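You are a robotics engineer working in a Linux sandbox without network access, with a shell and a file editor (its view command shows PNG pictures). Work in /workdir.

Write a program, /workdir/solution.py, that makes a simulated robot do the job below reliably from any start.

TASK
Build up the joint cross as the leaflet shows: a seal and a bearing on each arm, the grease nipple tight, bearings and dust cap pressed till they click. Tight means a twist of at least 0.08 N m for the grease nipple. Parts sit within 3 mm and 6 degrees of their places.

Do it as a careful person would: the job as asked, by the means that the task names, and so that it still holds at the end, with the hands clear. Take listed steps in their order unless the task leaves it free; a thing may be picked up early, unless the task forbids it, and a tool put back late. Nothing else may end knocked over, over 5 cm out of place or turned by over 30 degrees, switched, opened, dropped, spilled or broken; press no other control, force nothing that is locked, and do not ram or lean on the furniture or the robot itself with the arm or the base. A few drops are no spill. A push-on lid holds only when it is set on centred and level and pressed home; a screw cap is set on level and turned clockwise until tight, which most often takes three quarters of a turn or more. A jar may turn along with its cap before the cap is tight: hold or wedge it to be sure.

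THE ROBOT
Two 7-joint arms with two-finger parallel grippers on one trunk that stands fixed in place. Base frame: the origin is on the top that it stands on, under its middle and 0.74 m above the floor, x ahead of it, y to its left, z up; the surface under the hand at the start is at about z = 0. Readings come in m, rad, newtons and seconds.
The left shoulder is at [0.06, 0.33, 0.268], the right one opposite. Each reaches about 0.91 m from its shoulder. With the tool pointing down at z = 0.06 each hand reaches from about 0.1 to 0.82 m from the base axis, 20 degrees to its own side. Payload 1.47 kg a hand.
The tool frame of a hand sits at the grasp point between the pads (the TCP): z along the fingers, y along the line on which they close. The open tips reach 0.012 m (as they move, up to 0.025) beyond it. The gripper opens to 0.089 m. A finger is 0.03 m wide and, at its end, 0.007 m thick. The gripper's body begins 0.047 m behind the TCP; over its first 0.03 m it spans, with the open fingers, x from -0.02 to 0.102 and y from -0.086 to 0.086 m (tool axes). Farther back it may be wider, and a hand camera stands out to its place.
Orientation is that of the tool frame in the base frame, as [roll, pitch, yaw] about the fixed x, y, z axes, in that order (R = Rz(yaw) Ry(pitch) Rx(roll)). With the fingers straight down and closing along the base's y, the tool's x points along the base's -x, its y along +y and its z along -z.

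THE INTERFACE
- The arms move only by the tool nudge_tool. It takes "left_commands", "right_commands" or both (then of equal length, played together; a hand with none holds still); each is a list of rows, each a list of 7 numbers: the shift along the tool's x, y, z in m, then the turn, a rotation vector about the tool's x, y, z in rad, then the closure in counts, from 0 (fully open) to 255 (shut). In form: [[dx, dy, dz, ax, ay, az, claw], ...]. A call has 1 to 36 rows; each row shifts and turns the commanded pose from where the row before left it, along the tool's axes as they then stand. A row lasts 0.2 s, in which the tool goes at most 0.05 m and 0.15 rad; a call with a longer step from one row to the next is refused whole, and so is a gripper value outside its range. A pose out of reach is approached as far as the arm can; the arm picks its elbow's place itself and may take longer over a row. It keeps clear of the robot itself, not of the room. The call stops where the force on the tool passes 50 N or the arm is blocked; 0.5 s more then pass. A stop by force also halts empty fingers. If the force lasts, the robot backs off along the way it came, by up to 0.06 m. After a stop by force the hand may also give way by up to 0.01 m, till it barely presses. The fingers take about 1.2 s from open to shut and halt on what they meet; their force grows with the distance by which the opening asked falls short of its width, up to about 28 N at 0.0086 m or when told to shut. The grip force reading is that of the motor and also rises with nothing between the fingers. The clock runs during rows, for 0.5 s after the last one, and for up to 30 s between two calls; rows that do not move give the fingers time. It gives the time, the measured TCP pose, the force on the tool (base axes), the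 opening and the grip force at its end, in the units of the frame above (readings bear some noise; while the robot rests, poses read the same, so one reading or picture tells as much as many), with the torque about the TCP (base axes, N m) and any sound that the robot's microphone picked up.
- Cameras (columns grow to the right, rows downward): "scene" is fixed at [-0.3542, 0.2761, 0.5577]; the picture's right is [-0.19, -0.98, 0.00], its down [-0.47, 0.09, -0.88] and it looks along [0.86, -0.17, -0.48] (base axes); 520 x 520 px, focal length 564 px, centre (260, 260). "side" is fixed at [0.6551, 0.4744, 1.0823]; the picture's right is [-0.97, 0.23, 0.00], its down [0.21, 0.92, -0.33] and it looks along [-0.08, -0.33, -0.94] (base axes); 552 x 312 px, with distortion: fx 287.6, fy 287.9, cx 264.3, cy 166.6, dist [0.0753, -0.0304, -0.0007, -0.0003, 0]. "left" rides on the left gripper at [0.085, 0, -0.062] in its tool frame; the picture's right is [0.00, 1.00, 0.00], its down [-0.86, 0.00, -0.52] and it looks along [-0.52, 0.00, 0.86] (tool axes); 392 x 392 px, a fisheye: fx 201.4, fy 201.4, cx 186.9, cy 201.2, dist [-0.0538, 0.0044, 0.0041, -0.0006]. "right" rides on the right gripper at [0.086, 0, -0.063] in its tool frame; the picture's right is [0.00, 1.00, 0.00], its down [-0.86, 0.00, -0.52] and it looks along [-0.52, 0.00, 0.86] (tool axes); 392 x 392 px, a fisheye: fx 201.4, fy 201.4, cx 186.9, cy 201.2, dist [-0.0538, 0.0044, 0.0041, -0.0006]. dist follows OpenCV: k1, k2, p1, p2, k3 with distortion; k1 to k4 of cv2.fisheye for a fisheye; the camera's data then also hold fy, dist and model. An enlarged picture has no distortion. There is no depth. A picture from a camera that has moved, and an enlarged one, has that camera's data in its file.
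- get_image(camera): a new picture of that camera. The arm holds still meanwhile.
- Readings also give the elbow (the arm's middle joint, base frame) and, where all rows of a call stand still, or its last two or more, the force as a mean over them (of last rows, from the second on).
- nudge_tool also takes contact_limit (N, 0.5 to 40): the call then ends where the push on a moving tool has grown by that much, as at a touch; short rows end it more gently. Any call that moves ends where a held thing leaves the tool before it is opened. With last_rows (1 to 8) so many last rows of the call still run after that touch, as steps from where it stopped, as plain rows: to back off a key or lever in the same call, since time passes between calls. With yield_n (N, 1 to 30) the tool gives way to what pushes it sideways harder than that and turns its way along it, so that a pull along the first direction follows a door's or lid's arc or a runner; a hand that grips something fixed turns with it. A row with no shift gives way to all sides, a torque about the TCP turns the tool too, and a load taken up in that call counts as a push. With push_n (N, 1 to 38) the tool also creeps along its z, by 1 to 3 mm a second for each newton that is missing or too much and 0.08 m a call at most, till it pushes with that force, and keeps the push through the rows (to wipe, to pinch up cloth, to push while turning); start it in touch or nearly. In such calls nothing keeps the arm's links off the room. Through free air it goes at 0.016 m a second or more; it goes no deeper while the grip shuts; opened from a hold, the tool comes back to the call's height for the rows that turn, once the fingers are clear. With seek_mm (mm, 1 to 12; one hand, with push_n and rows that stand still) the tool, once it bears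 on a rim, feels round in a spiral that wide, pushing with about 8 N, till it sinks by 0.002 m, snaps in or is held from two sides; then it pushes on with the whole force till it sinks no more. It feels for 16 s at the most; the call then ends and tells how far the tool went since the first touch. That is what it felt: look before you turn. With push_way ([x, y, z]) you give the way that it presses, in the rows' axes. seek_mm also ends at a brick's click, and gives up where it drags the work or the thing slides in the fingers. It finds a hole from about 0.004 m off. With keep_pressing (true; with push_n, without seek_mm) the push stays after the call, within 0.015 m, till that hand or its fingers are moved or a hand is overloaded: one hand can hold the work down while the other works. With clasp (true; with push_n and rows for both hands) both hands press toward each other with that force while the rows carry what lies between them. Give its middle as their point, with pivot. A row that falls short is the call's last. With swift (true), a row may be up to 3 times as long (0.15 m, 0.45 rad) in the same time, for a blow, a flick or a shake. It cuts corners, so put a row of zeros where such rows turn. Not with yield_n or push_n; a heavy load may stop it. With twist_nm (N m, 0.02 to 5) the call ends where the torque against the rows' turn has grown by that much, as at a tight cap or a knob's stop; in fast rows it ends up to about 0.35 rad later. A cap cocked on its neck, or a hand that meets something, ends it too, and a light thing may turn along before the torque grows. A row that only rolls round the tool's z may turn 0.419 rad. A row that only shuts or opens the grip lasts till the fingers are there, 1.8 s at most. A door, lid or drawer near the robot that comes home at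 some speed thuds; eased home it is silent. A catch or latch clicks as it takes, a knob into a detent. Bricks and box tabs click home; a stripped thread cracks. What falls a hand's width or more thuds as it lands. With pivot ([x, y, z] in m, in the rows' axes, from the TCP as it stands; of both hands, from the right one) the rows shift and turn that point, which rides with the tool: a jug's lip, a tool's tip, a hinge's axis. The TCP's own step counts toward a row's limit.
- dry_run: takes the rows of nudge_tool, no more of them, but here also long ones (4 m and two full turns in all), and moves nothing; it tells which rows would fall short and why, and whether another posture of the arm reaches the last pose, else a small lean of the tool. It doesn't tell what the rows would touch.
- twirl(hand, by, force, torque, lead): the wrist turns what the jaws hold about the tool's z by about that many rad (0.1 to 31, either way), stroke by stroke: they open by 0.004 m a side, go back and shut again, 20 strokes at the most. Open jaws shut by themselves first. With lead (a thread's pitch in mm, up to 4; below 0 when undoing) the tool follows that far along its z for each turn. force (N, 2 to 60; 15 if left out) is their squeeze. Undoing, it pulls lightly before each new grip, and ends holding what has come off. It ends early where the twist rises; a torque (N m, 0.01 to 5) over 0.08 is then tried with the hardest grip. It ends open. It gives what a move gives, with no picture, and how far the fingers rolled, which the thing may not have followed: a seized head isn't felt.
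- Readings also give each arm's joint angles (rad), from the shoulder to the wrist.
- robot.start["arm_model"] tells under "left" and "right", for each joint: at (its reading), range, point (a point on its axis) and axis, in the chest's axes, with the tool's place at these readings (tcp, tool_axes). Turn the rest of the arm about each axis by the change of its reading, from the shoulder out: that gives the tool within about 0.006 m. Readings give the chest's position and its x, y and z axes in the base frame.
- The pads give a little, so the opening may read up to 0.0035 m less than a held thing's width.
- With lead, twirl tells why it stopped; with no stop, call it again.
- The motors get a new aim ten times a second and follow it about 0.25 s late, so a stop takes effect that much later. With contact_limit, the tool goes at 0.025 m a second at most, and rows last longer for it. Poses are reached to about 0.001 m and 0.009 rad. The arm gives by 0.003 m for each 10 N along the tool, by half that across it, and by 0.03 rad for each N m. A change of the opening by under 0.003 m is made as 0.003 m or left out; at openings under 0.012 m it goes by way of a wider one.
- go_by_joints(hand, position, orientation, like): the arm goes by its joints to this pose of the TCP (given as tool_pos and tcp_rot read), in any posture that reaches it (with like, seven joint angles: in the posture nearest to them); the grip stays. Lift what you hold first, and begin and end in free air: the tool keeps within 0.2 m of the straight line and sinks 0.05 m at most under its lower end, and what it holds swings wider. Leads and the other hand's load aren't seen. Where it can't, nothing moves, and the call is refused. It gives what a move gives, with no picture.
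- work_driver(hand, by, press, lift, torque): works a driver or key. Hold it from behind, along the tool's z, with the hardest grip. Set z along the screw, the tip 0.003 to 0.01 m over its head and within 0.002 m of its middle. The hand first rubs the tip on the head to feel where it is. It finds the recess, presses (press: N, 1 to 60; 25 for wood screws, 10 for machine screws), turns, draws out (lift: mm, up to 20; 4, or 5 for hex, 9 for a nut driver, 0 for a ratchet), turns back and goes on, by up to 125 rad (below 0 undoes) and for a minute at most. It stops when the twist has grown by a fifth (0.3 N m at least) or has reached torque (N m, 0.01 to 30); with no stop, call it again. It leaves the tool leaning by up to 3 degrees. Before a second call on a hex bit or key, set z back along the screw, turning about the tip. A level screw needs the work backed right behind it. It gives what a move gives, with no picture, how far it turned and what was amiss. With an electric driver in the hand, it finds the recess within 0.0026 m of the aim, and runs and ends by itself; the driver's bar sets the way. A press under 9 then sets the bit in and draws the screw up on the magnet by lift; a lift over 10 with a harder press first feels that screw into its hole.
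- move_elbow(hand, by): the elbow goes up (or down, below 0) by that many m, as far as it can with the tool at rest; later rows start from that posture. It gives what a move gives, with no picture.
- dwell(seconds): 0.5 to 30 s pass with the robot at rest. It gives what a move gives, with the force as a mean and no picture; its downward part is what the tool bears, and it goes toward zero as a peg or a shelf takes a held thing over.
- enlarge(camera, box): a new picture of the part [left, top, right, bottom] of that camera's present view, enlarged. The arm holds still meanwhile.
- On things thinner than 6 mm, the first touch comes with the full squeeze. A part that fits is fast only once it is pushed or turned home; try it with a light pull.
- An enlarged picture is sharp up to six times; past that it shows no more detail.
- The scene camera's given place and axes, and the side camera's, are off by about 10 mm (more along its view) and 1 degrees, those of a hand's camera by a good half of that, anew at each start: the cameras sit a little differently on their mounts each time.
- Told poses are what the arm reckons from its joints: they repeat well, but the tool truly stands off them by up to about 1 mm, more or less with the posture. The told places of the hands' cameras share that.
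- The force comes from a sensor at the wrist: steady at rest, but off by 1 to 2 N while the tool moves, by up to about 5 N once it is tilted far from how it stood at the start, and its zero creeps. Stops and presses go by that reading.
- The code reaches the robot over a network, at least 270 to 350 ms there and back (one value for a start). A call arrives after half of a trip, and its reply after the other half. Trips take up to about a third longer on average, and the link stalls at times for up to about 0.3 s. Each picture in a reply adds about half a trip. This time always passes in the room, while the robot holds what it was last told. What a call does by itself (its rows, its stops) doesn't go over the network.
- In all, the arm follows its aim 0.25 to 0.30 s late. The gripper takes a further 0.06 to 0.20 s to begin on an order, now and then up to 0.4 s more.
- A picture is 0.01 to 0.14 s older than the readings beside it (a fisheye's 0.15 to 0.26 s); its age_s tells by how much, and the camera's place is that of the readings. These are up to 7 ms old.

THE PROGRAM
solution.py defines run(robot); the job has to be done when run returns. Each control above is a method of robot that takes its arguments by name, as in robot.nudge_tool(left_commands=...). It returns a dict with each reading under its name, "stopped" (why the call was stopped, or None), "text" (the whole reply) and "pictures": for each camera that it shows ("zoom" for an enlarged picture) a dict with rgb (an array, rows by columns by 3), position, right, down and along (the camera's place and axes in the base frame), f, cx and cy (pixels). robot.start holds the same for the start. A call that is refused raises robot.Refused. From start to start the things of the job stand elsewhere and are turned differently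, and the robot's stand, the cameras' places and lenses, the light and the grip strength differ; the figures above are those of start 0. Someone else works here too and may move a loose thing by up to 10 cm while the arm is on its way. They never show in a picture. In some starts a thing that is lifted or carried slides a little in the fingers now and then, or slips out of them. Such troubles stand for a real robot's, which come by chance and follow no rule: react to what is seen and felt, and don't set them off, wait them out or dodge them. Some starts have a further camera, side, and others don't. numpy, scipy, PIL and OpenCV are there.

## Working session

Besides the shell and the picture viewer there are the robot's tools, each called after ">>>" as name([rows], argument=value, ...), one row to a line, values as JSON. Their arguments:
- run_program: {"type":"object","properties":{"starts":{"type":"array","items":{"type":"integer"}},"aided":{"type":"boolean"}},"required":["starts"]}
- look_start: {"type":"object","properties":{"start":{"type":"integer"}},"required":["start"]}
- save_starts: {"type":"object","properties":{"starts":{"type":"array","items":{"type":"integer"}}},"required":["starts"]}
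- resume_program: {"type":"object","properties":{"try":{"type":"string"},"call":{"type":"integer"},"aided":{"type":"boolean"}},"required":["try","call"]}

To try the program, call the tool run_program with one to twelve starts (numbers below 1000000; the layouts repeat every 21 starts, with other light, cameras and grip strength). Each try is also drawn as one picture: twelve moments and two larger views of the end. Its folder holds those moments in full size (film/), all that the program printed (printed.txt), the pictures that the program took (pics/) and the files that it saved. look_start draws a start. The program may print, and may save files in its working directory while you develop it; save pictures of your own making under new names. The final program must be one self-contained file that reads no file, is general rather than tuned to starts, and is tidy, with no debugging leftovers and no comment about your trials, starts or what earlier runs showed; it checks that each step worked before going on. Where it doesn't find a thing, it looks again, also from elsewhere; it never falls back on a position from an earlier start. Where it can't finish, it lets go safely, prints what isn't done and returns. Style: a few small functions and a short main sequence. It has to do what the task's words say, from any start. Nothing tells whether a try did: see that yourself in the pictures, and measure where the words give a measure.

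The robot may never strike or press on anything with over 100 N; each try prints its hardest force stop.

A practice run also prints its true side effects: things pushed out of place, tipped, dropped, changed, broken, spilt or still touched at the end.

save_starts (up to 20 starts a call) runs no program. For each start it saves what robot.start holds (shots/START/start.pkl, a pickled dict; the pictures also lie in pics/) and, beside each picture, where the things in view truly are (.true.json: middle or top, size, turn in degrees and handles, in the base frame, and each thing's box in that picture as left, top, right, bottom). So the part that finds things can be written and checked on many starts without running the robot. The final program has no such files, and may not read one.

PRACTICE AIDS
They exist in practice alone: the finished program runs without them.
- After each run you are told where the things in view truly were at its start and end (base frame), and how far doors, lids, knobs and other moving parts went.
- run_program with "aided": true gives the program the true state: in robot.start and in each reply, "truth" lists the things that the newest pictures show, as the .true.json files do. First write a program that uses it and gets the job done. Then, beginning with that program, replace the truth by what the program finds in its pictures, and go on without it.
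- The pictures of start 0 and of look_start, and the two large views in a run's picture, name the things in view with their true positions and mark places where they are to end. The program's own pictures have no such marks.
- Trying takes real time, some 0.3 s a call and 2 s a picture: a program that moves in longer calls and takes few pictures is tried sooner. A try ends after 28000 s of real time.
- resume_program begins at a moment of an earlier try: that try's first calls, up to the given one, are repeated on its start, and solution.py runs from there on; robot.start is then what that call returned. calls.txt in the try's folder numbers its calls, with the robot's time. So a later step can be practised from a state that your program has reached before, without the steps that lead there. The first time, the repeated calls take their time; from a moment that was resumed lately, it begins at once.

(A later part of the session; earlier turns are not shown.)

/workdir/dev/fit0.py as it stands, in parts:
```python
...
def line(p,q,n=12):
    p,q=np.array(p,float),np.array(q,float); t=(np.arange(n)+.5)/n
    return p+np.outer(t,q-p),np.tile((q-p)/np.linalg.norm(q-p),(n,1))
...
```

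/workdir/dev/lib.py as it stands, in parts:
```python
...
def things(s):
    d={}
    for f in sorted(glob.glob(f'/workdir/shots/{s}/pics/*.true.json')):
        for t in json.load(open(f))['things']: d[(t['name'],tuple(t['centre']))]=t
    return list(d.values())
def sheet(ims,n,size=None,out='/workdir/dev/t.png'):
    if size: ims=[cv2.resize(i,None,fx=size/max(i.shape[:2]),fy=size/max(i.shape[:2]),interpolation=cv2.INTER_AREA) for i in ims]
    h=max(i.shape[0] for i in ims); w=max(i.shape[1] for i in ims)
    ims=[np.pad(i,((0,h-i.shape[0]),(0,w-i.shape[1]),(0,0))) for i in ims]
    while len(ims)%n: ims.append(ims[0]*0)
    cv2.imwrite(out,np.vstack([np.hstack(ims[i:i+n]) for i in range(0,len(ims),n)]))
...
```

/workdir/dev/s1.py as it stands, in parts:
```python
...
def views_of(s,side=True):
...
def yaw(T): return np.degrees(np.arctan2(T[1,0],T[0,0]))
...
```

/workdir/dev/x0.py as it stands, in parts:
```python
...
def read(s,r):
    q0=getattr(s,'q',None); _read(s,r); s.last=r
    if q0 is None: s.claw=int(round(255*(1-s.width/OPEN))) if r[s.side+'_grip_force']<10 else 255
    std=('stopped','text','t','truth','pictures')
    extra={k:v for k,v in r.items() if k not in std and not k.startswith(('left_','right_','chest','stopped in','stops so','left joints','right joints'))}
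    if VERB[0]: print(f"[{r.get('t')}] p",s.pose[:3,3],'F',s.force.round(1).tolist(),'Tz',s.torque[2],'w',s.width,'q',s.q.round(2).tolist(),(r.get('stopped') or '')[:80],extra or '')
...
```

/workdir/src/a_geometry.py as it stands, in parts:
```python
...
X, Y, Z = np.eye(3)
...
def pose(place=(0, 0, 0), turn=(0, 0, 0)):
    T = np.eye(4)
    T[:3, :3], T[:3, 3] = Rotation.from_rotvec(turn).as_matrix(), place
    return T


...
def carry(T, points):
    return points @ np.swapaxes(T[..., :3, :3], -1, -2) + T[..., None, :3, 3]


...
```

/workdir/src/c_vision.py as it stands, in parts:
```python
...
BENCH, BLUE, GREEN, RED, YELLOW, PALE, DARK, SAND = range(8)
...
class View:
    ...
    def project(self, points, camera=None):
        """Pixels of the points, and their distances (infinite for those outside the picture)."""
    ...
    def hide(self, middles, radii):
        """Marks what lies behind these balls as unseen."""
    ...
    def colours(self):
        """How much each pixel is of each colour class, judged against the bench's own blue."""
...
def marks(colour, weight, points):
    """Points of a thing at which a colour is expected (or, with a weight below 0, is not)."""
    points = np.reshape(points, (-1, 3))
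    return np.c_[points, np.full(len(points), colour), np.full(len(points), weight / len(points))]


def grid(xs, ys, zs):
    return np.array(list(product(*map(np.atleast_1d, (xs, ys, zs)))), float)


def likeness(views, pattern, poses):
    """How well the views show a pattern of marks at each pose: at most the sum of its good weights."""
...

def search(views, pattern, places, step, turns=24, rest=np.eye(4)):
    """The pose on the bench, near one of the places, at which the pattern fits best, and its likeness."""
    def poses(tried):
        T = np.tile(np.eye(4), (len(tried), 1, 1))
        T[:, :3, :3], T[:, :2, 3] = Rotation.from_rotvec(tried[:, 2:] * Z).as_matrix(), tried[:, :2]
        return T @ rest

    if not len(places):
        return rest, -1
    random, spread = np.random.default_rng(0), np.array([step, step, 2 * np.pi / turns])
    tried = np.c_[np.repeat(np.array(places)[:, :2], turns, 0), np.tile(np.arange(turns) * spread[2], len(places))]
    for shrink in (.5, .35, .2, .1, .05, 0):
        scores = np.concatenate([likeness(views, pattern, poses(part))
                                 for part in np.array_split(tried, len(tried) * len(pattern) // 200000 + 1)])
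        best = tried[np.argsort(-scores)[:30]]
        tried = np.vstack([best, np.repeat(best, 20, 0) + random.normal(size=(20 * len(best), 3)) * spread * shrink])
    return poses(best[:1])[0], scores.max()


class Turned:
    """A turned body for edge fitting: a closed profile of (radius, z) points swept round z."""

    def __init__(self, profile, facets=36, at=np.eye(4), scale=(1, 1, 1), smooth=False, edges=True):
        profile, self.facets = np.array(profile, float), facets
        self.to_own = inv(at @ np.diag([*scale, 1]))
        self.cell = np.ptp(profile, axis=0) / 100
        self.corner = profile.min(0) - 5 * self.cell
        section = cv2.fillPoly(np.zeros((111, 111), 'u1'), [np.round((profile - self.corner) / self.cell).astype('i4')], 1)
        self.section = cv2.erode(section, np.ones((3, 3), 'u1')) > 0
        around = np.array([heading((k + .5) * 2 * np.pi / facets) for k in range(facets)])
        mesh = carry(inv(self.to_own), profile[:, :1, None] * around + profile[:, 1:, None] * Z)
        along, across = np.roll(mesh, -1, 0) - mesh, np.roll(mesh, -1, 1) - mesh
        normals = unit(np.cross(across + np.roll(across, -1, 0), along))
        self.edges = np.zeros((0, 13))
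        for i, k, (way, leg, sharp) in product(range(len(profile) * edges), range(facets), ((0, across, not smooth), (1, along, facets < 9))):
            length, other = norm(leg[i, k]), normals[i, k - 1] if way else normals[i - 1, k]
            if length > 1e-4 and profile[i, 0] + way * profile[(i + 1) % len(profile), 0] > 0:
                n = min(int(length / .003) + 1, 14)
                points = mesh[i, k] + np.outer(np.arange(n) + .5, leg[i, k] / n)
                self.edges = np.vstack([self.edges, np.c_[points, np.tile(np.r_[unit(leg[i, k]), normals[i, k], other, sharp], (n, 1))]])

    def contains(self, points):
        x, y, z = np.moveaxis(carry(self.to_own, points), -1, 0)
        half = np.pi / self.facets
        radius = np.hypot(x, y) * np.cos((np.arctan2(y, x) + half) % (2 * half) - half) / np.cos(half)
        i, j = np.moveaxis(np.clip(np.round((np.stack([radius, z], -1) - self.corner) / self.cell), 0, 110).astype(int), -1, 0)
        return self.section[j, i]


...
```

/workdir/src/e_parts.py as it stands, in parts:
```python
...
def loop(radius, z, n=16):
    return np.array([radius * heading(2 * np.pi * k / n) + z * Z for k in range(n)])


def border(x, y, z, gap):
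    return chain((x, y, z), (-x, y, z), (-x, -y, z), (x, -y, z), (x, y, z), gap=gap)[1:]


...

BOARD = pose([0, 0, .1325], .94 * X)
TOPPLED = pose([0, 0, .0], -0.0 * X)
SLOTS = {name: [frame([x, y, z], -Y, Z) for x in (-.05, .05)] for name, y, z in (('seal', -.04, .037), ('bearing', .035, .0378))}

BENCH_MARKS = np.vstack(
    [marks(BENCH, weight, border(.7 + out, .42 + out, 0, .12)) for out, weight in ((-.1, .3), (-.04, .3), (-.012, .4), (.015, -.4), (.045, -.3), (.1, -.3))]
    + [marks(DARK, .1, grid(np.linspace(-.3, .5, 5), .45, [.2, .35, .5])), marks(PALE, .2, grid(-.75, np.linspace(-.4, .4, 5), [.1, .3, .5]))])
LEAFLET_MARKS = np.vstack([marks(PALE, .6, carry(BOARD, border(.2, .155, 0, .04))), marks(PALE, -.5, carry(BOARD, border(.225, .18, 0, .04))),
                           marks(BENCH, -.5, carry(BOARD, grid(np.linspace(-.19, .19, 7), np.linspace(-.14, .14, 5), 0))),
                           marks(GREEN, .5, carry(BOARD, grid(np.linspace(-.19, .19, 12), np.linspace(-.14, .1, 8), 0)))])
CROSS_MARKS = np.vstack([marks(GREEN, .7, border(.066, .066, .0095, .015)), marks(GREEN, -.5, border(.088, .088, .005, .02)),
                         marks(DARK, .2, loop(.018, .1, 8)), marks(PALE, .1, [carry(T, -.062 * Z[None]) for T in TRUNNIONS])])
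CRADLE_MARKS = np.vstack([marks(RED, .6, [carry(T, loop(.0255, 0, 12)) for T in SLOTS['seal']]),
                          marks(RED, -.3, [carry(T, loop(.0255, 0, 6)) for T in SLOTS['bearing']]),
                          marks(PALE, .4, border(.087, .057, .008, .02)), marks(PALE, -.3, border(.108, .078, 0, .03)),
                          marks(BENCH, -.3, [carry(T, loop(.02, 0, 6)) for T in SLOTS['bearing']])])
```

View /workdir/dev/t.png

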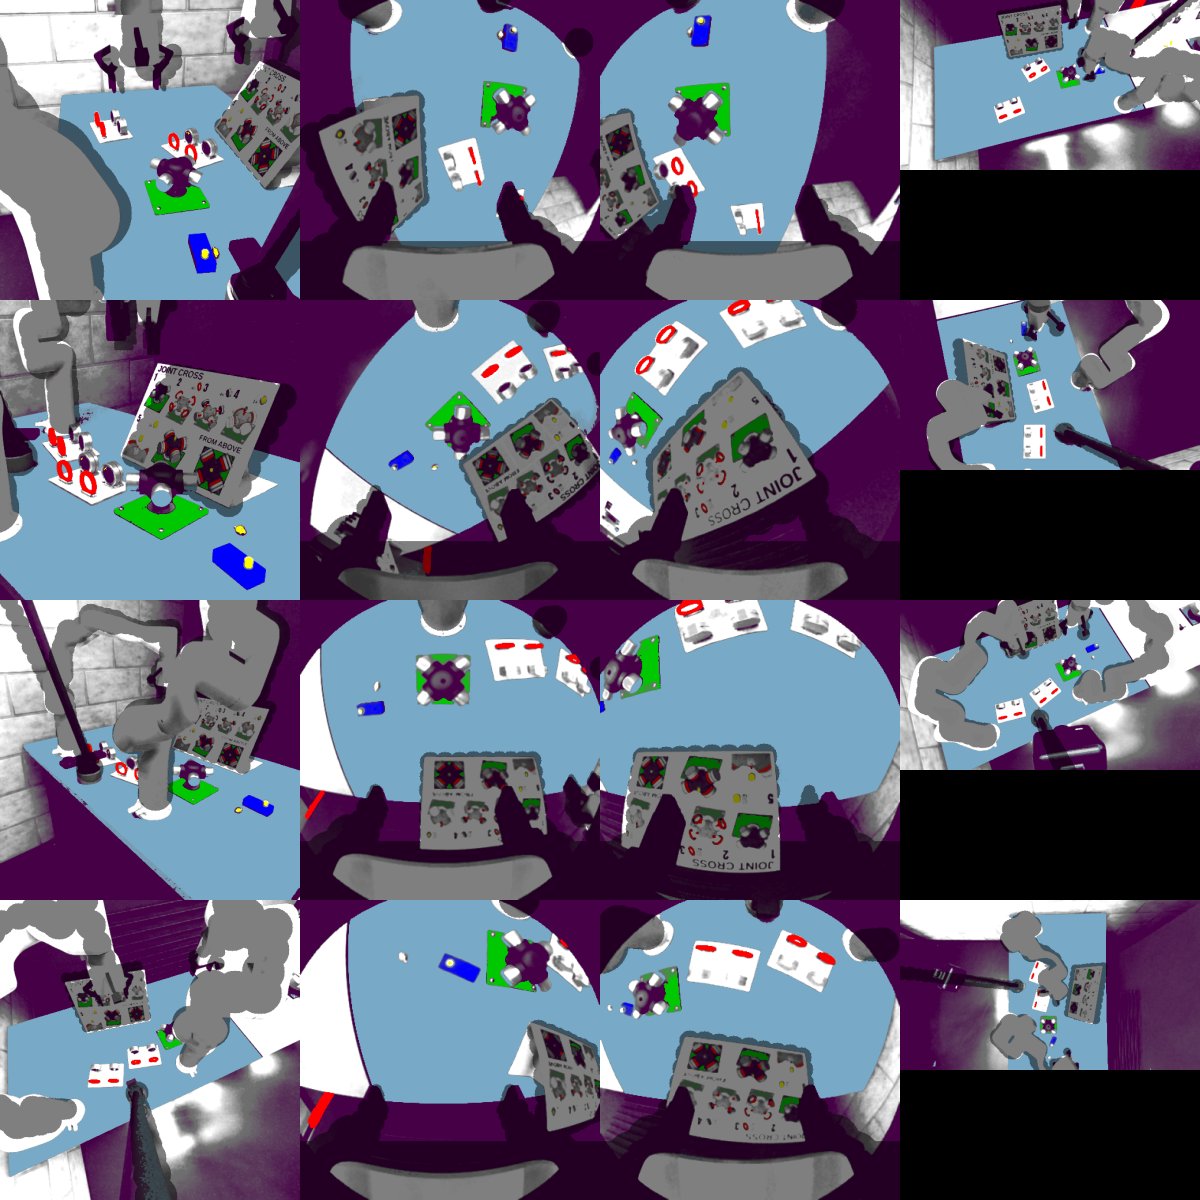

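```bash
cd /workdir; python - <<'E'
s=open('src/c_vision.py').read()
a=s.index('def search('); b=s.index('class Turned')
s=s[:a]+'''def search(views, pattern, places, step, turns=24, rest=np.eye(4)):
    """The pose on the bench, near one of the places, at which the pattern fits best, and its likeness."""
    def poses(tried):
        T = np.tile(np.eye(4), (len(tried), 1, 1))
        T[:, :3, :3], T[:, :2, 3] = Rotation.from_rotvec(tried[:, 2:] * Z).as_matrix(), tried[:, :2]
        return T @ rest

    def scores(tried):
        parts = np.array_split(tried, len(tried) * len(pattern) // 100000 + 1)
        return np.concatenate([likeness(views, pattern, poses(part)) for part in parts])

    if not len(places):
        return rest, -1
    random, spread = np.random.default_rng(0), np.array([step, step, 2 * np.pi / turns])
    best = np.c_[np.repeat(np.array(places)[:, :2], turns, 0), np.tile(np.arange(turns) * spread[2], len(places))]
    for shrink, keep in ((.4, 150), (.3, 80), (.2, 40), (.15, 20), (.1, 10), (.06, 5), (.04, 3), (.02, 1)):
        best = best[np.argsort(-scores(best))[:keep]]
        n = 6 + 400 // keep
        tried = best[:, None] + random.normal(size=(len(best), n, 3)) * spread * shrink * (np.arange(n) > 0)[:, None]
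        best = tried[np.arange(len(best)), scores(tried.reshape(-1, 3)).reshape(-1, n).argmax(1)]
    return poses(best)[0], scores(best)[0]


'''+s[b:]
open('src/c_vision.py','w').write(s)
E
cd dev; python - <<'E'
from s1 import *
g=np.mgrid[.2:-.2:-.002,-.25:.25:.002]; P=np.dstack([g[1],g[0],0*g[0]]); acc=0; W=0; im=0
for s in (0,2,3,5,6,8,10,11,12,13,14,16,19):
    lf=[t for t in things(s) if t['name']=='leaflet'][0]; L=pose([*lf['centre'][:2],0],np.radians(lf['yaw'])*Z)
    for v in views_of(s):
        px,far=v.project(carry(L@BOARD,P)); c,r=np.moveaxis(np.clip(px+.5,0,v.size-1).astype(int),-1,0)
        w=((far<v.depth[r,c])/far**2)[...,None]; acc=acc+w*v.colours()[r,c]; W=W+w; im=im+w*v.data['rgb'][r,c,::-1]
acc/=W; im/=W
ims=[im.astype('u1'),(np.dstack([acc[...,DARK],acc[...,GREEN],acc[...,RED]])*300).clip(0,255).astype('u1')]
ims=[cv2.resize(i,None,fx=2,fy=2) for i in ims]
for i in ims:
    for k in range(0,500,50): cv2.line(i,(k,0),(k,400),(0,255,255) if k==250 else (120,120,120),1); cv2.line(i,(0,k),(500,k),(0,255,255) if k==200 else (120,120,120),1)
sheet(ims,2)
print([t for t in things(1) if t['name']=='leaflet'])
E
```

```text
[{'name': 'leaflet', 'centre': [0.531, -0.037, 0.08], 'size': [0.42, 0.193, 0.265], 'yaw': -86.0, 'tilt': 97, 'foot_top_z': [-0.032, 0.192], 'box': [230, 97, 409, 311]}]
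```

View /workdir/dev/t.png

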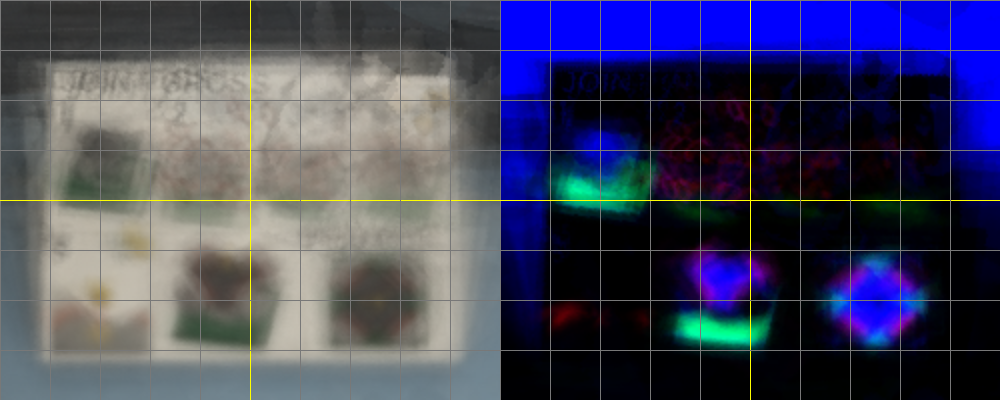

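```bash
cd /workdir/dev; python - <<'E'
from s1 import *
from scipy.optimize import minimize
D=[]
for s in (0,2,3,4,5,6,7,8,9,10,11,12,13,14,15,16,17,18,19):
    lf=[t for t in things(s) if t['name']=='leaflet'][0]; D.append((views_of(s),pose([*lf['centre'][:2],0],np.radians(lf['yaw'])*Z)))
def pat(B,l,w=.21):
    return np.vstack([marks(PALE, .6, carry(B, border(w-.008, l-.008, 0, .02))), marks(PALE, -.6, carry(B, border(w+.008, l+.008, 0, .02)))])
def board(a,y0,l): return pose([0,y0,0],a*X)@pose([0,l,0])
best=[]
for a in (.85,.9,.95,1,1.05,1.1):
  for y0 in (-.11,-.1,-.09,-.08):
    for l in (.14,.15,.16):
        p=pat(board(a,y0,l),l); best.append((round(np.mean([likeness(V,p,L[None])[0] for V,L in D]),3),a,y0,l))
print(sorted(best)[::-1][:8])
V=views_of(1)
sheet([v.data['rgb'][:,:,::-1] for v in V],4,400)
E
```

```text
[(np.float64(0.286), 1, -0.1, 0.15), (np.float64(0.284), 1.05, -0.1, 0.15), (np.float64(0.265), 1.1, -0.1, 0.15), (np.float64(0.259), 0.95, -0.1, 0.15), (np.float64(0.258), 1.1, -0.09, 0.15), (np.float64(0.25), 1.05, -0.09, 0.15), (np.float64(0.245), 1.05, -0.1, 0.16), (np.float64(0.237), 1.1, -0.1, 0.16)]
```

View /workdir/dev/t.png

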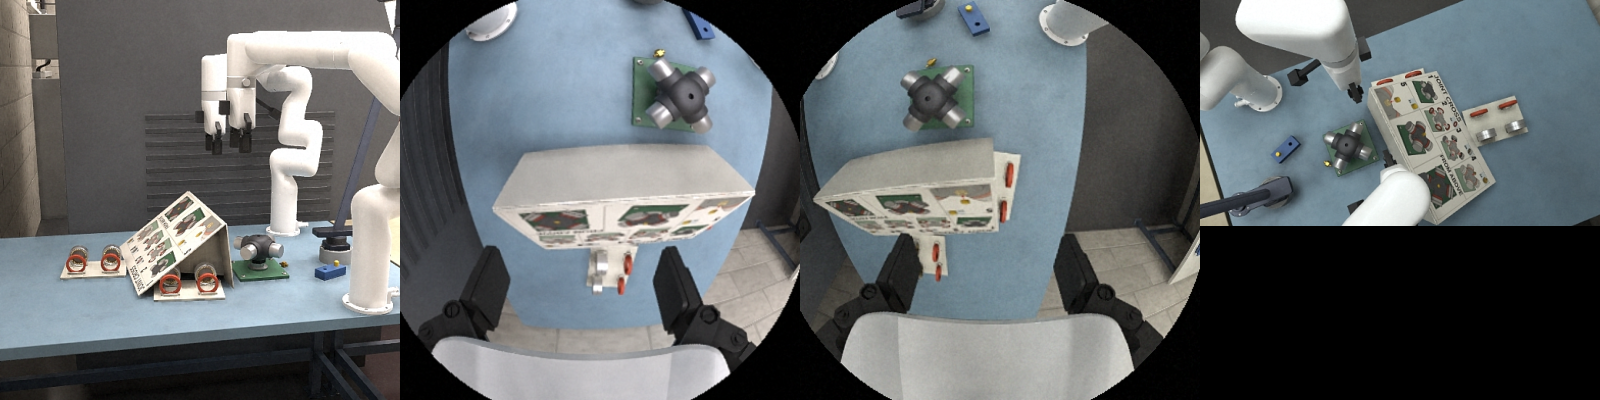

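```bash
cd /workdir; python - <<'E'
s=open('src/e_parts.py').read()
s=s.replace('''BOARD = pose([0, 0, .1325], .94 * X)
TOPPLED = pose([0, 0, .0], -0.0 * X)
''','''BOARD = pose([0, -.098, 0], 1.04 * X) @ pose(.15 * Y)
TOPPLED = pose(.08 * Z, -1.69 * X) @ pose(-.1325 * Z)
''')
a=s.index('LEAFLET_MARKS'); b=s.index('CROSS_MARKS')
s=s[:a]+'''LEAFLET_MARKS = np.vstack([marks(colour, weight, carry(BOARD, points)) for colour, weight, points in (
    (PALE, .5, border(.198, .138, 0, .04)), (PALE, -.3, border(.228, .168, 0, .04)), (BENCH, -.5, border(.15, .09, 0, .05)),
    (DARK, .3, np.vstack([loop(.015, 0, 6) + [.127, -.087, 0], loop(.008, 0, 3) + [-.022, -.065, 0]])),
    (GREEN, .3, np.vstack([grid([-.05, -.025, 0], -.116, 0), grid([-.17, -.15, -.13], .022, 0)])))])
'''+s[b:]
open('src/e_parts.py','w').write(s)
E
cd dev; cat > s2.py <<'E'
from s1 import *
for s in range(20):
    V=views_of(s,side=int(sys.argv[1])); t=time.time()
    B,b=search(V,BENCH_MARKS,grid(np.arange(-.6,.61,.1),np.arange(-.6,.61,.1),0),.1,36); t1=time.time()
    b2=likeness(V,BENCH_MARKS,(B@pose(turn=np.pi*Z))[None])[0]
    Ls=[search(V,LEAFLET_MARKS,carry(B,grid(np.arange(-.5,.51,.05),np.arange(-.3,.41,.05),0)),.05,24,rest) for rest in (np.eye(4),TOPPLED)]; t2=time.time()
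    L,l=max(Ls,key=lambda a:a[1])
    P=carry(BOARD,grid(np.linspace(-.19,.19,9),np.linspace(-.13,.13,7),0))
    for v in V: v.hide(carry(L,P),np.full(len(P),.032))
    on=carry(B,grid(np.arange(-.6,.61,.03),np.arange(-.35,.36,.03),0))
    C,c=search(V,CROSS_MARKS,on,.03,11);t3=time.time()
    out=''
    on=on[norm(on-C[:3,3],axis=1)>.12]
    for k in range(3):
        K,kk=search(V,CRADLE_MARKS,on,.03,24); on=on[norm(on-K[:3,3],axis=1)>.13]
        e=[np.r_[1000*norm(carry(K,T[None,:3,3])[0]-t['centre']),(yaw(K)-t['yaw']+180)%360-180] for T in SLOTS['bearing'] for t in things(s) if t['name']=='needle bearing']
        out+=' %.2f %s'%(kk,min(e,key=lambda a:a[0]).round().astype(int) if k<2 else '')
    lf=[t for t in things(s) if t['name']=='leaflet'][0]
    print(s,'B %d %.2f %.2f'%(yaw(B),b,b2),'L',int(1000*norm(carry(L,.1325*Z[None])[0]-lf['centre'])),round((yaw(L)-lf['yaw']+180)%360-180),'%.2f %.2f'%(Ls[0][1],Ls[1][1]),'C',(inv(B)@C)[:2,3].round(2),round(c,2),'K',out,'t %.1f'%(time.time()-t))
E
python s2.py 1 > /tmp/a1 & python s2.py 0 > /tmp/a0; wait; cat /tmp/a1 /tmp/a0
```

```text
0 B 179 0.60 0.57 L 5 -1 0.95 0.44 C [ 0.26 -0.09] 0.58 K  0.80 [2 1] 0.65 [5 0] 0.15  t 7.4
1 B 0 0.59 0.57 L 5 -2 0.32 0.74 C [-0.24  0.08] 0.51 K  0.65 [8 0] 0.59 [4 1] 0.35  t 6.6
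2 B 179 0.63 0.60 L 6 1 0.96 0.43 C [ 0.25 -0.07] 0.52 K  0.83 [5 0] 0.71 [6 0] 0.28  t 6.4
3 B -134 0.62 0.55 L 10 0 0.93 0.43 C [ 0.27 -0.07] 0.44 K  0.78 [ 5 -1] 0.75 [2 1] 0.16  t 6.3
4 B 1 0.57 0.56 L 4 -1 0.78 0.40 C [ 0.27 -0.07] 0.45 K  0.80 [9 0] 0.80 [7 0] 0.28  t 6.3
5 B 179 0.62 0.61 L 8 0 0.90 0.52 C [ 0.26 -0.09] 0.54 K  0.76 [4 0] 0.61 [10  0] 0.16  t 6.5
6 B 135 0.55 0.51 L 5 0 0.91 0.43 C [-0.25  0.07] 0.5 K  0.87 [ 5 -1] 0.75 [4 0] 0.39  t 6.6
7 B 0 0.58 0.53 L 5 0 0.86 0.45 C [ 0.25 -0.07] 0.53 K  0.72 [4 0] 0.68 [0 0] 0.20  t 6.6
8 B 0 0.50 0.50 L 9 -1 0.89 0.41 C [ 0.25 -0.08] 0.47 K  0.74 [6 0] 0.69 [3 0] 0.19  t 6.8
9 B 179 0.54 0.52 L 21 0 0.71 0.45 C [ 0.27 -0.07] 0.55 K  0.67 [10  1] 0.51 [14  0] 0.18  t 6.6
10 B 0 0.55 0.50 L 9 1 0.92 0.50 C [ 0.29 -0.08] 0.53 K  0.78 [7 1] 0.73 [7 1] 0.31  t 6.6
11 B 0 0.60 0.58 L 4 -1 0.94 0.44 C [ 0.24 -0.08] 0.48 K  0.76 [ 5 -1] 0.73 [5 0] 0.16  t 6.8
12 B -89 0.64 0.61 L 12 -3 0.85 0.61 C [ 0.26 -0.06] 0.5 K  0.70 [4 0] 0.69 [13  1] 0.29  t 6.6
13 B -1 0.62 0.57 L 4 0 0.78 0.43 C [ 0.26 -0.07] 0.51 K  0.77 [3 0] 0.75 [3 0] 0.14  t 6.4
14 B -90 0.73 0.73 L 12 1 0.90 0.44 C [ 0.26 -0.08] 0.49 K  0.75 [9 2] 0.69 [2 0] 0.22  t 7.0
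15 B 179 0.62 0.56 L 7 0 0.94 0.45 C [ 0.25 -0.07] 0.56 K  0.75 [ 8 -1] 0.58 [6 0] 0.14  t 7.7
16 B -89 0.63 0.54 L 1 0 0.91 0.44 C [ 0.26 -0.06] 0.47 K  0.78 [ 5 -1] 0.45 [65  5] 0.35  t 8.3
17 B 179 0.52 0.48 L 8 -1 0.88 0.42 C [ 0.25 -0.07] 0.55 K  0.83 [ 1 -1] 0.76 [ 3 -1] 0.15  t 7.4
18 B -179 0.55 0.51 L 8 -1 0.89 0.43 C [ 0.25 -0.08] 0.54 K  0.69 [15 -1] 0.58 [24 -1] 0.17  t 7.6
19 B 89 0.61 0.61 L 2 0 0.91 0.45 C [-0.25  0.07] 0.52 K  0.82 [4 0] 0.80 [4 1] 0.23  t 7.3
0 B -178 0.45 0.41 L 5 -1 0.95 0.48 C [ 0.25 -0.09] 0.58 K  0.80 [1 0] 0.61 [ 6 -2] 0.15  t 5.9
1 B 0 0.53 0.52 L 7 -2 0.33 0.74 C [-0.24  0.09] 0.51 K  0.63 [6 0] 0.60 [6 0] 0.21  t 5.0
2 B 179 0.49 0.42 L 3 0 0.92 0.44 C [ 0.22 -0.07] 0.53 K  0.84 [5 1] 0.80 [6 0] 0.22  t 4.9
3 B -135 0.55 0.51 L 10 0 0.93 0.42 C [ 0.27 -0.07] 0.45 K  0.78 [5 1] 0.75 [2 1] 0.17  t 4.9
4 B 1 0.50 0.50 L 2 -1 0.79 0.46 C [ 0.24 -0.07] 0.46 K  0.79 [7 0] 0.78 [ 8 -1] 0.29  t 4.9
5 B 1 0.47 0.46 L 7 0 0.92 0.54 C [-0.25  0.09] 0.55 K  0.81 [4 0] 0.66 [9 0] 0.19  t 5.0
6 B -45 0.44 0.43 L 7 -1 0.90 0.46 C [ 0.25 -0.09] 0.5 K  0.87 [5 0] 0.58 [42 -1] 0.38  t 5.0
7 B 0 0.55 0.50 L 6 0 0.79 0.45 C [ 0.24 -0.06] 0.52 K  0.71 [3 0] 0.55 [2 1] 0.18  t 5.1
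8 B 0 0.48 0.45 L 7 -1 0.88 0.41 C [ 0.26 -0.08] 0.47 K  0.74 [ 6 -1] 0.69 [3 0] 0.21  t 5.1
9 B -177 0.43 0.43 L 26 0 0.66 0.45 C [ 0.07 -0.08] 0.55 K  0.67 [10  1] 0.50 [14  0] 0.32  t 5.1
10 B 0 0.54 0.48 L 15 0 0.91 0.48 C [ 0.29 -0.07] 0.55 K  0.79 [9 2] 0.71 [9 2] 0.27  t 4.8
11 B 0 0.55 0.51 L 4 -1 0.89 0.45 C [ 0.24 -0.08] 0.48 K  0.77 [ 5 -1] 0.73 [7 1] 0.17  t 5.1
12 B -90 0.56 0.51 L 11 -3 0.84 0.61 C [ 0.28 -0.06] 0.5 K  0.76 [ 4 -1] 0.24 [  7 -17] 0.25  t 5.1
13 B -1 0.56 0.51 L 6 -2 0.79 0.42 C [ 0.26 -0.07] 0.53 K  0.82 [3 0] 0.78 [3 0] 0.15  t 5.1
14 B 89 0.71 0.67 L 11 0 0.94 0.47 C [-0.26  0.07] 0.5 K  0.75 [8 2] 0.71 [3 0] 0.23  t 4.9
15 B 179 0.50 0.44 L 6 0 0.97 0.42 C [ 0.35 -0.08] 0.58 K  0.77 [7 0] 0.64 [6 2] 0.25  t 4.9
16 B -89 0.45 0.40 L 1 0 0.89 0.45 C [ 0.26 -0.05] 0.46 K  0.79 [ 4 -2] 0.54 [60  2] 0.31  t 4.9
17 B 178 0.45 0.39 L 9 -1 0.92 0.45 C [ 0.16 -0.08] 0.56 K  0.81 [ 1 -1] 0.74 [ 3 -2] 0.15  t 4.9
18 B 179 0.50 0.44 L 8 -1 0.89 0.44 C [ 0.2  -0.08] 0.55 K  0.71 [17 -2] 0.67 [25 -1] 0.18  t 4.9
19 B -90 0.58 0.56 L 5 0 0.91 0.46 C [ 0.26 -0.05] 0.53 K  0.86 [6 0] 0.84 [2 1] 0.32  t 6.3
```

```bash
cd /workdir/dev; cat > s3.py <<'E'
from s1 import *
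BM=np.vstack([marks(BENCH, weight, border(.7 + out, .42 + out, 0, .1)) for out, weight in ((-.1, .3), (-.04, .3), (-.012, .4), (.015, -.4), (.045, -.3), (.1, -.3))])
true={0:180,1:180,2:180,3:-135,4:0,5:180,6:-45,7:0,8:0,9:180,10:0,11:0,12:-90,13:0,14:-90,15:180,16:-90,17:180,18:180,19:-90}
cues=[marks(DARK,1,grid(np.linspace(-.4,.6,9),.46,[.15,.3,.45,.6])),marks(PALE,1,grid(-.75,np.linspace(-.4,.4,9),[.1,.25,.4,.55])),marks(SAND,1,grid([.76,.82,.88],np.linspace(-.3,.3,7),0)),marks(PALE,1,grid([.76,.82,.88],np.linspace(-.3,.3,7),0)),
 marks(PALE,-1,grid(np.linspace(-.4,.6,9),.46,[.15,.3,.45,.6]))]
for s in range(20):
    V=views_of(s,side=int(sys.argv[1]))
    B,b=search(V,BM,grid(np.arange(-.6,.61,.1),np.arange(-.6,.61,.1),0),.1,35)
    if np.cos(np.radians(yaw(B)-true[s]))<0: B=B@pose(turn=np.pi*Z)
    two=np.array([B,B@pose(turn=np.pi*Z)])
    print(s,inv(B)[:2,3].round(3),round(yaw(B)-true[s],1)%360,[likeness(V,c,two).round(2).tolist() for c in cues])
E
python s3.py 1 > /tmp/a1 & python s3.py 0 > /tmp/a0; wait; cat /tmp/a1 /tmp/a0 | cut -c1-130
```

```text
0 [ 0.619 -0.04 ] 0.10000000000002274 [[0.16, 0.23], [0.31, 0.13], [0.0, 0.0], [0.19, 0.54], [-0.06, -0.29]]
1 [ 0.537 -0.035] 0.0 [[0.29, 0.37], [0.0, 0.01], [0.0, 0.0], [0.06, 0.0], [-0.01, -0.13]]
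2 [ 0.517 -0.034] 0.0 [[0.1, 0.13], [0.38, 0.14], [0.0, 0.0], [0.4, 0.43], [-0.09, -0.18]]
3 [ 0.438 -0.125] 359.5 [[0.4, 0.11], [0.18, 0.01], [0.0, 0.0], [0.0, 0.63], [-0.04, -0.14]]
4 [-0.381 -0.016] 1.5 [[0.4, 0.28], [0.13, 0.15], [0.0, 0.0], [0.79, 0.13], [-0.05, -0.16]]
5 [ 0.627 -0.026] 359.0 [[0.18, 0.21], [0.12, 0.21], [0.0, 0.0], [0.55, 0.37], [-0.1, -0.2]]
6 [-0.235 -0.192] 359.4 [[0.33, 0.31], [0.04, 0.15], [0.0, 0.0], [0.82, 0.0], [-0.04, -0.07]]
7 [-0.382 -0.019] 359.8 [[0.25, 0.13], [0.13, 0.0], [0.0, 0.0], [0.07, 0.09], [-0.07, -0.3]]
8 [-0.423 -0.028] 359.8 [[0.21, 0.39], [0.1, 0.0], [0.0, 0.0], [0.22, 0.1], [-0.07, -0.0]]
9 [ 0.642 -0.032] 0.30000000000001137 [[0.39, 0.14], [0.01, 0.16], [0.0, 0.0], [0.47, 0.07], [-0.05, -0.2]]
10 [-0.383 -0.02 ] 0.9 [[0.23, 0.17], [0.15, 0.05], [0.0, 0.0], [0.42, 0.12], [-0.04, -0.0]]
11 [-0.416  0.03 ] 0.3 [[0.33, 0.19], [0.08, 0.17], [0.0, 0.0], [0.43, 0.12], [-0.13, -0.1]]
12 [-0.069 -0.314] 0.7 [[0.16, 0.17], [0.28, 0.24], [0.0, 0.0], [0.63, 0.38], [-0.1, -0.25]]
13 [-0.423  0.016] 359.0 [[0.27, 0.09], [0.1, 0.04], [0.0, 0.0], [0.43, 0.08], [-0.02, -0.01]]
14 [-0.059 -0.331] 0.0 [[0.53, 0.13], [0.1, 0.21], [0.0, 0.0], [0.81, 0.24], [-0.09, -0.37]]
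15 [ 0.617 -0.034] 359.8 [[0.23, 0.19], [0.27, 0.1], [0.0, 0.0], [0.28, 0.47], [-0.11, -0.24]]
16 [-0.17  -0.318] 0.0 [[0.4, 0.05], [0.18, 0.09], [0.0, 0.0], [0.5, 0.22], [-0.02, -0.28]]
17 [ 0.636 -0.022] 0.0 [[0.08, 0.16], [0.26, 0.13], [0.0, 0.0], [0.32, 0.33], [-0.11, -0.3]]
18 [ 0.613 -0.028] 359.9 [[0.1, 0.22], [0.24, 0.11], [0.0, 0.0], [0.09, 0.24], [-0.09, -0.21]]
19 [-0.067 -0.328] 359.6 [[0.19, 0.23], [0.1, 0.15], [0.0, 0.0], [0.64, 0.2], [-0.09, -0.13]]
0 [ 0.771 -0.039] 1.1000000000000227 [[0.12, 0.06], [0.17, 0.08], [0.0, 0.0], [0.0, 0.2], [-0.08, -0.38]]
1 [ 0.507 -0.041] 359.7 [[0.3, 0.28], [0.0, 0.01], [0.0, 0.0], [0.05, 0.02], [-0.03, -0.19]]
2 [ 0.499 -0.021] 358.5 [[0.09, 0.12], [0.33, 0.0], [0.0, 0.0], [0.0, 0.37], [-0.07, -0.17]]
3 [ 0.441 -0.119] 359.1 [[0.23, 0.0], [0.16, 0.01], [0.0, 0.0], [0.0, 0.64], [-0.05, -0.16]]
4 [-0.382 -0.016] 1.6 [[0.35, 0.14], [0.11, 0.14], [0.0, 0.0], [0.77, 0.06], [-0.07, -0.19]]
5 [ 0.628 -0.027] 0.39999999999997726 [[0.15, 0.12], [0.0, 0.07], [0.0, 0.0], [0.36, 0.0], [-0.08, -0.1]]
6 [-0.23  -0.191] 359.6 [[0.26, 0.07], [0.05, 0.15], [0.0, 0.0], [0.81, 0.03], [-0.04, -0.02]]
7 [-0.405 -0.023] 359.4 [[0.23, 0.09], [0.14, 0.0], [0.0, 0.0], [0.04, 0.04], [-0.09, -0.3]]
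8 [-0.422 -0.028] 359.8 [[0.2, 0.14], [0.1, 0.0], [0.0, 0.0], [0.22, 0.1], [-0.07, 0.0]]
9 [ 0.47  -0.031] 0.5 [[0.27, 0.11], [0.0, 0.05], [0.0, 0.0], [0.29, 0.0], [-0.04, -0.12]]
10 [-0.381 -0.019] 1.0 [[0.22, 0.1], [0.15, 0.05], [0.0, 0.0], [0.45, 0.12], [-0.04, 0.0]]
11 [-0.441  0.027] 0.0 [[0.2, 0.09], [0.08, 0.0], [0.0, 0.0], [0.0, 0.03], [-0.1, -0.06]]
12 [-0.069 -0.309] 0.4 [[0.1, 0.04], [0.23, 0.1], [0.0, 0.0], [0.53, 0.16], [-0.12, -0.27]]
13 [-0.422  0.018] 359.1 [[0.26, 0.09], [0.08, 0.0], [0.0, 0.0], [0.36, 0.08], [-0.03, -0.01]]
14 [-0.059 -0.318] 359.9 [[0.26, 0.08], [0.04, 0.23], [0.0, 0.0], [0.8, 0.12], [-0.12, -0.27]]
15 [ 0.626 -0.03 ] 359.5 [[0.07, 0.12], [0.25, 0.03], [0.0, 0.0], [0.0, 0.4], [-0.14, -0.2]]
16 [-0.178 -0.308] 1.1 [[0.13, 0.0], [0.11, 0.13], [0.0, 0.0], [0.46, 0.17], [-0.02, -0.18]]
17 [ 0.536 -0.018] 359.3 [[0.07, 0.08], [0.24, 0.03], [0.0, 0.0], [0.0, 0.26], [-0.1, -0.3]]
18 [ 0.604 -0.024] 358.9 [[0.06, 0.11], [0.23, 0.09], [0.0, 0.0], [0.0, 0.27], [-0.08, -0.16]]
19 [-0.073 -0.316] 0.3 [[0.19, 0.06], [0.1, 0.15], [0.0, 0.0], [0.64, 0.18], [-0.1, -0.18]]
```

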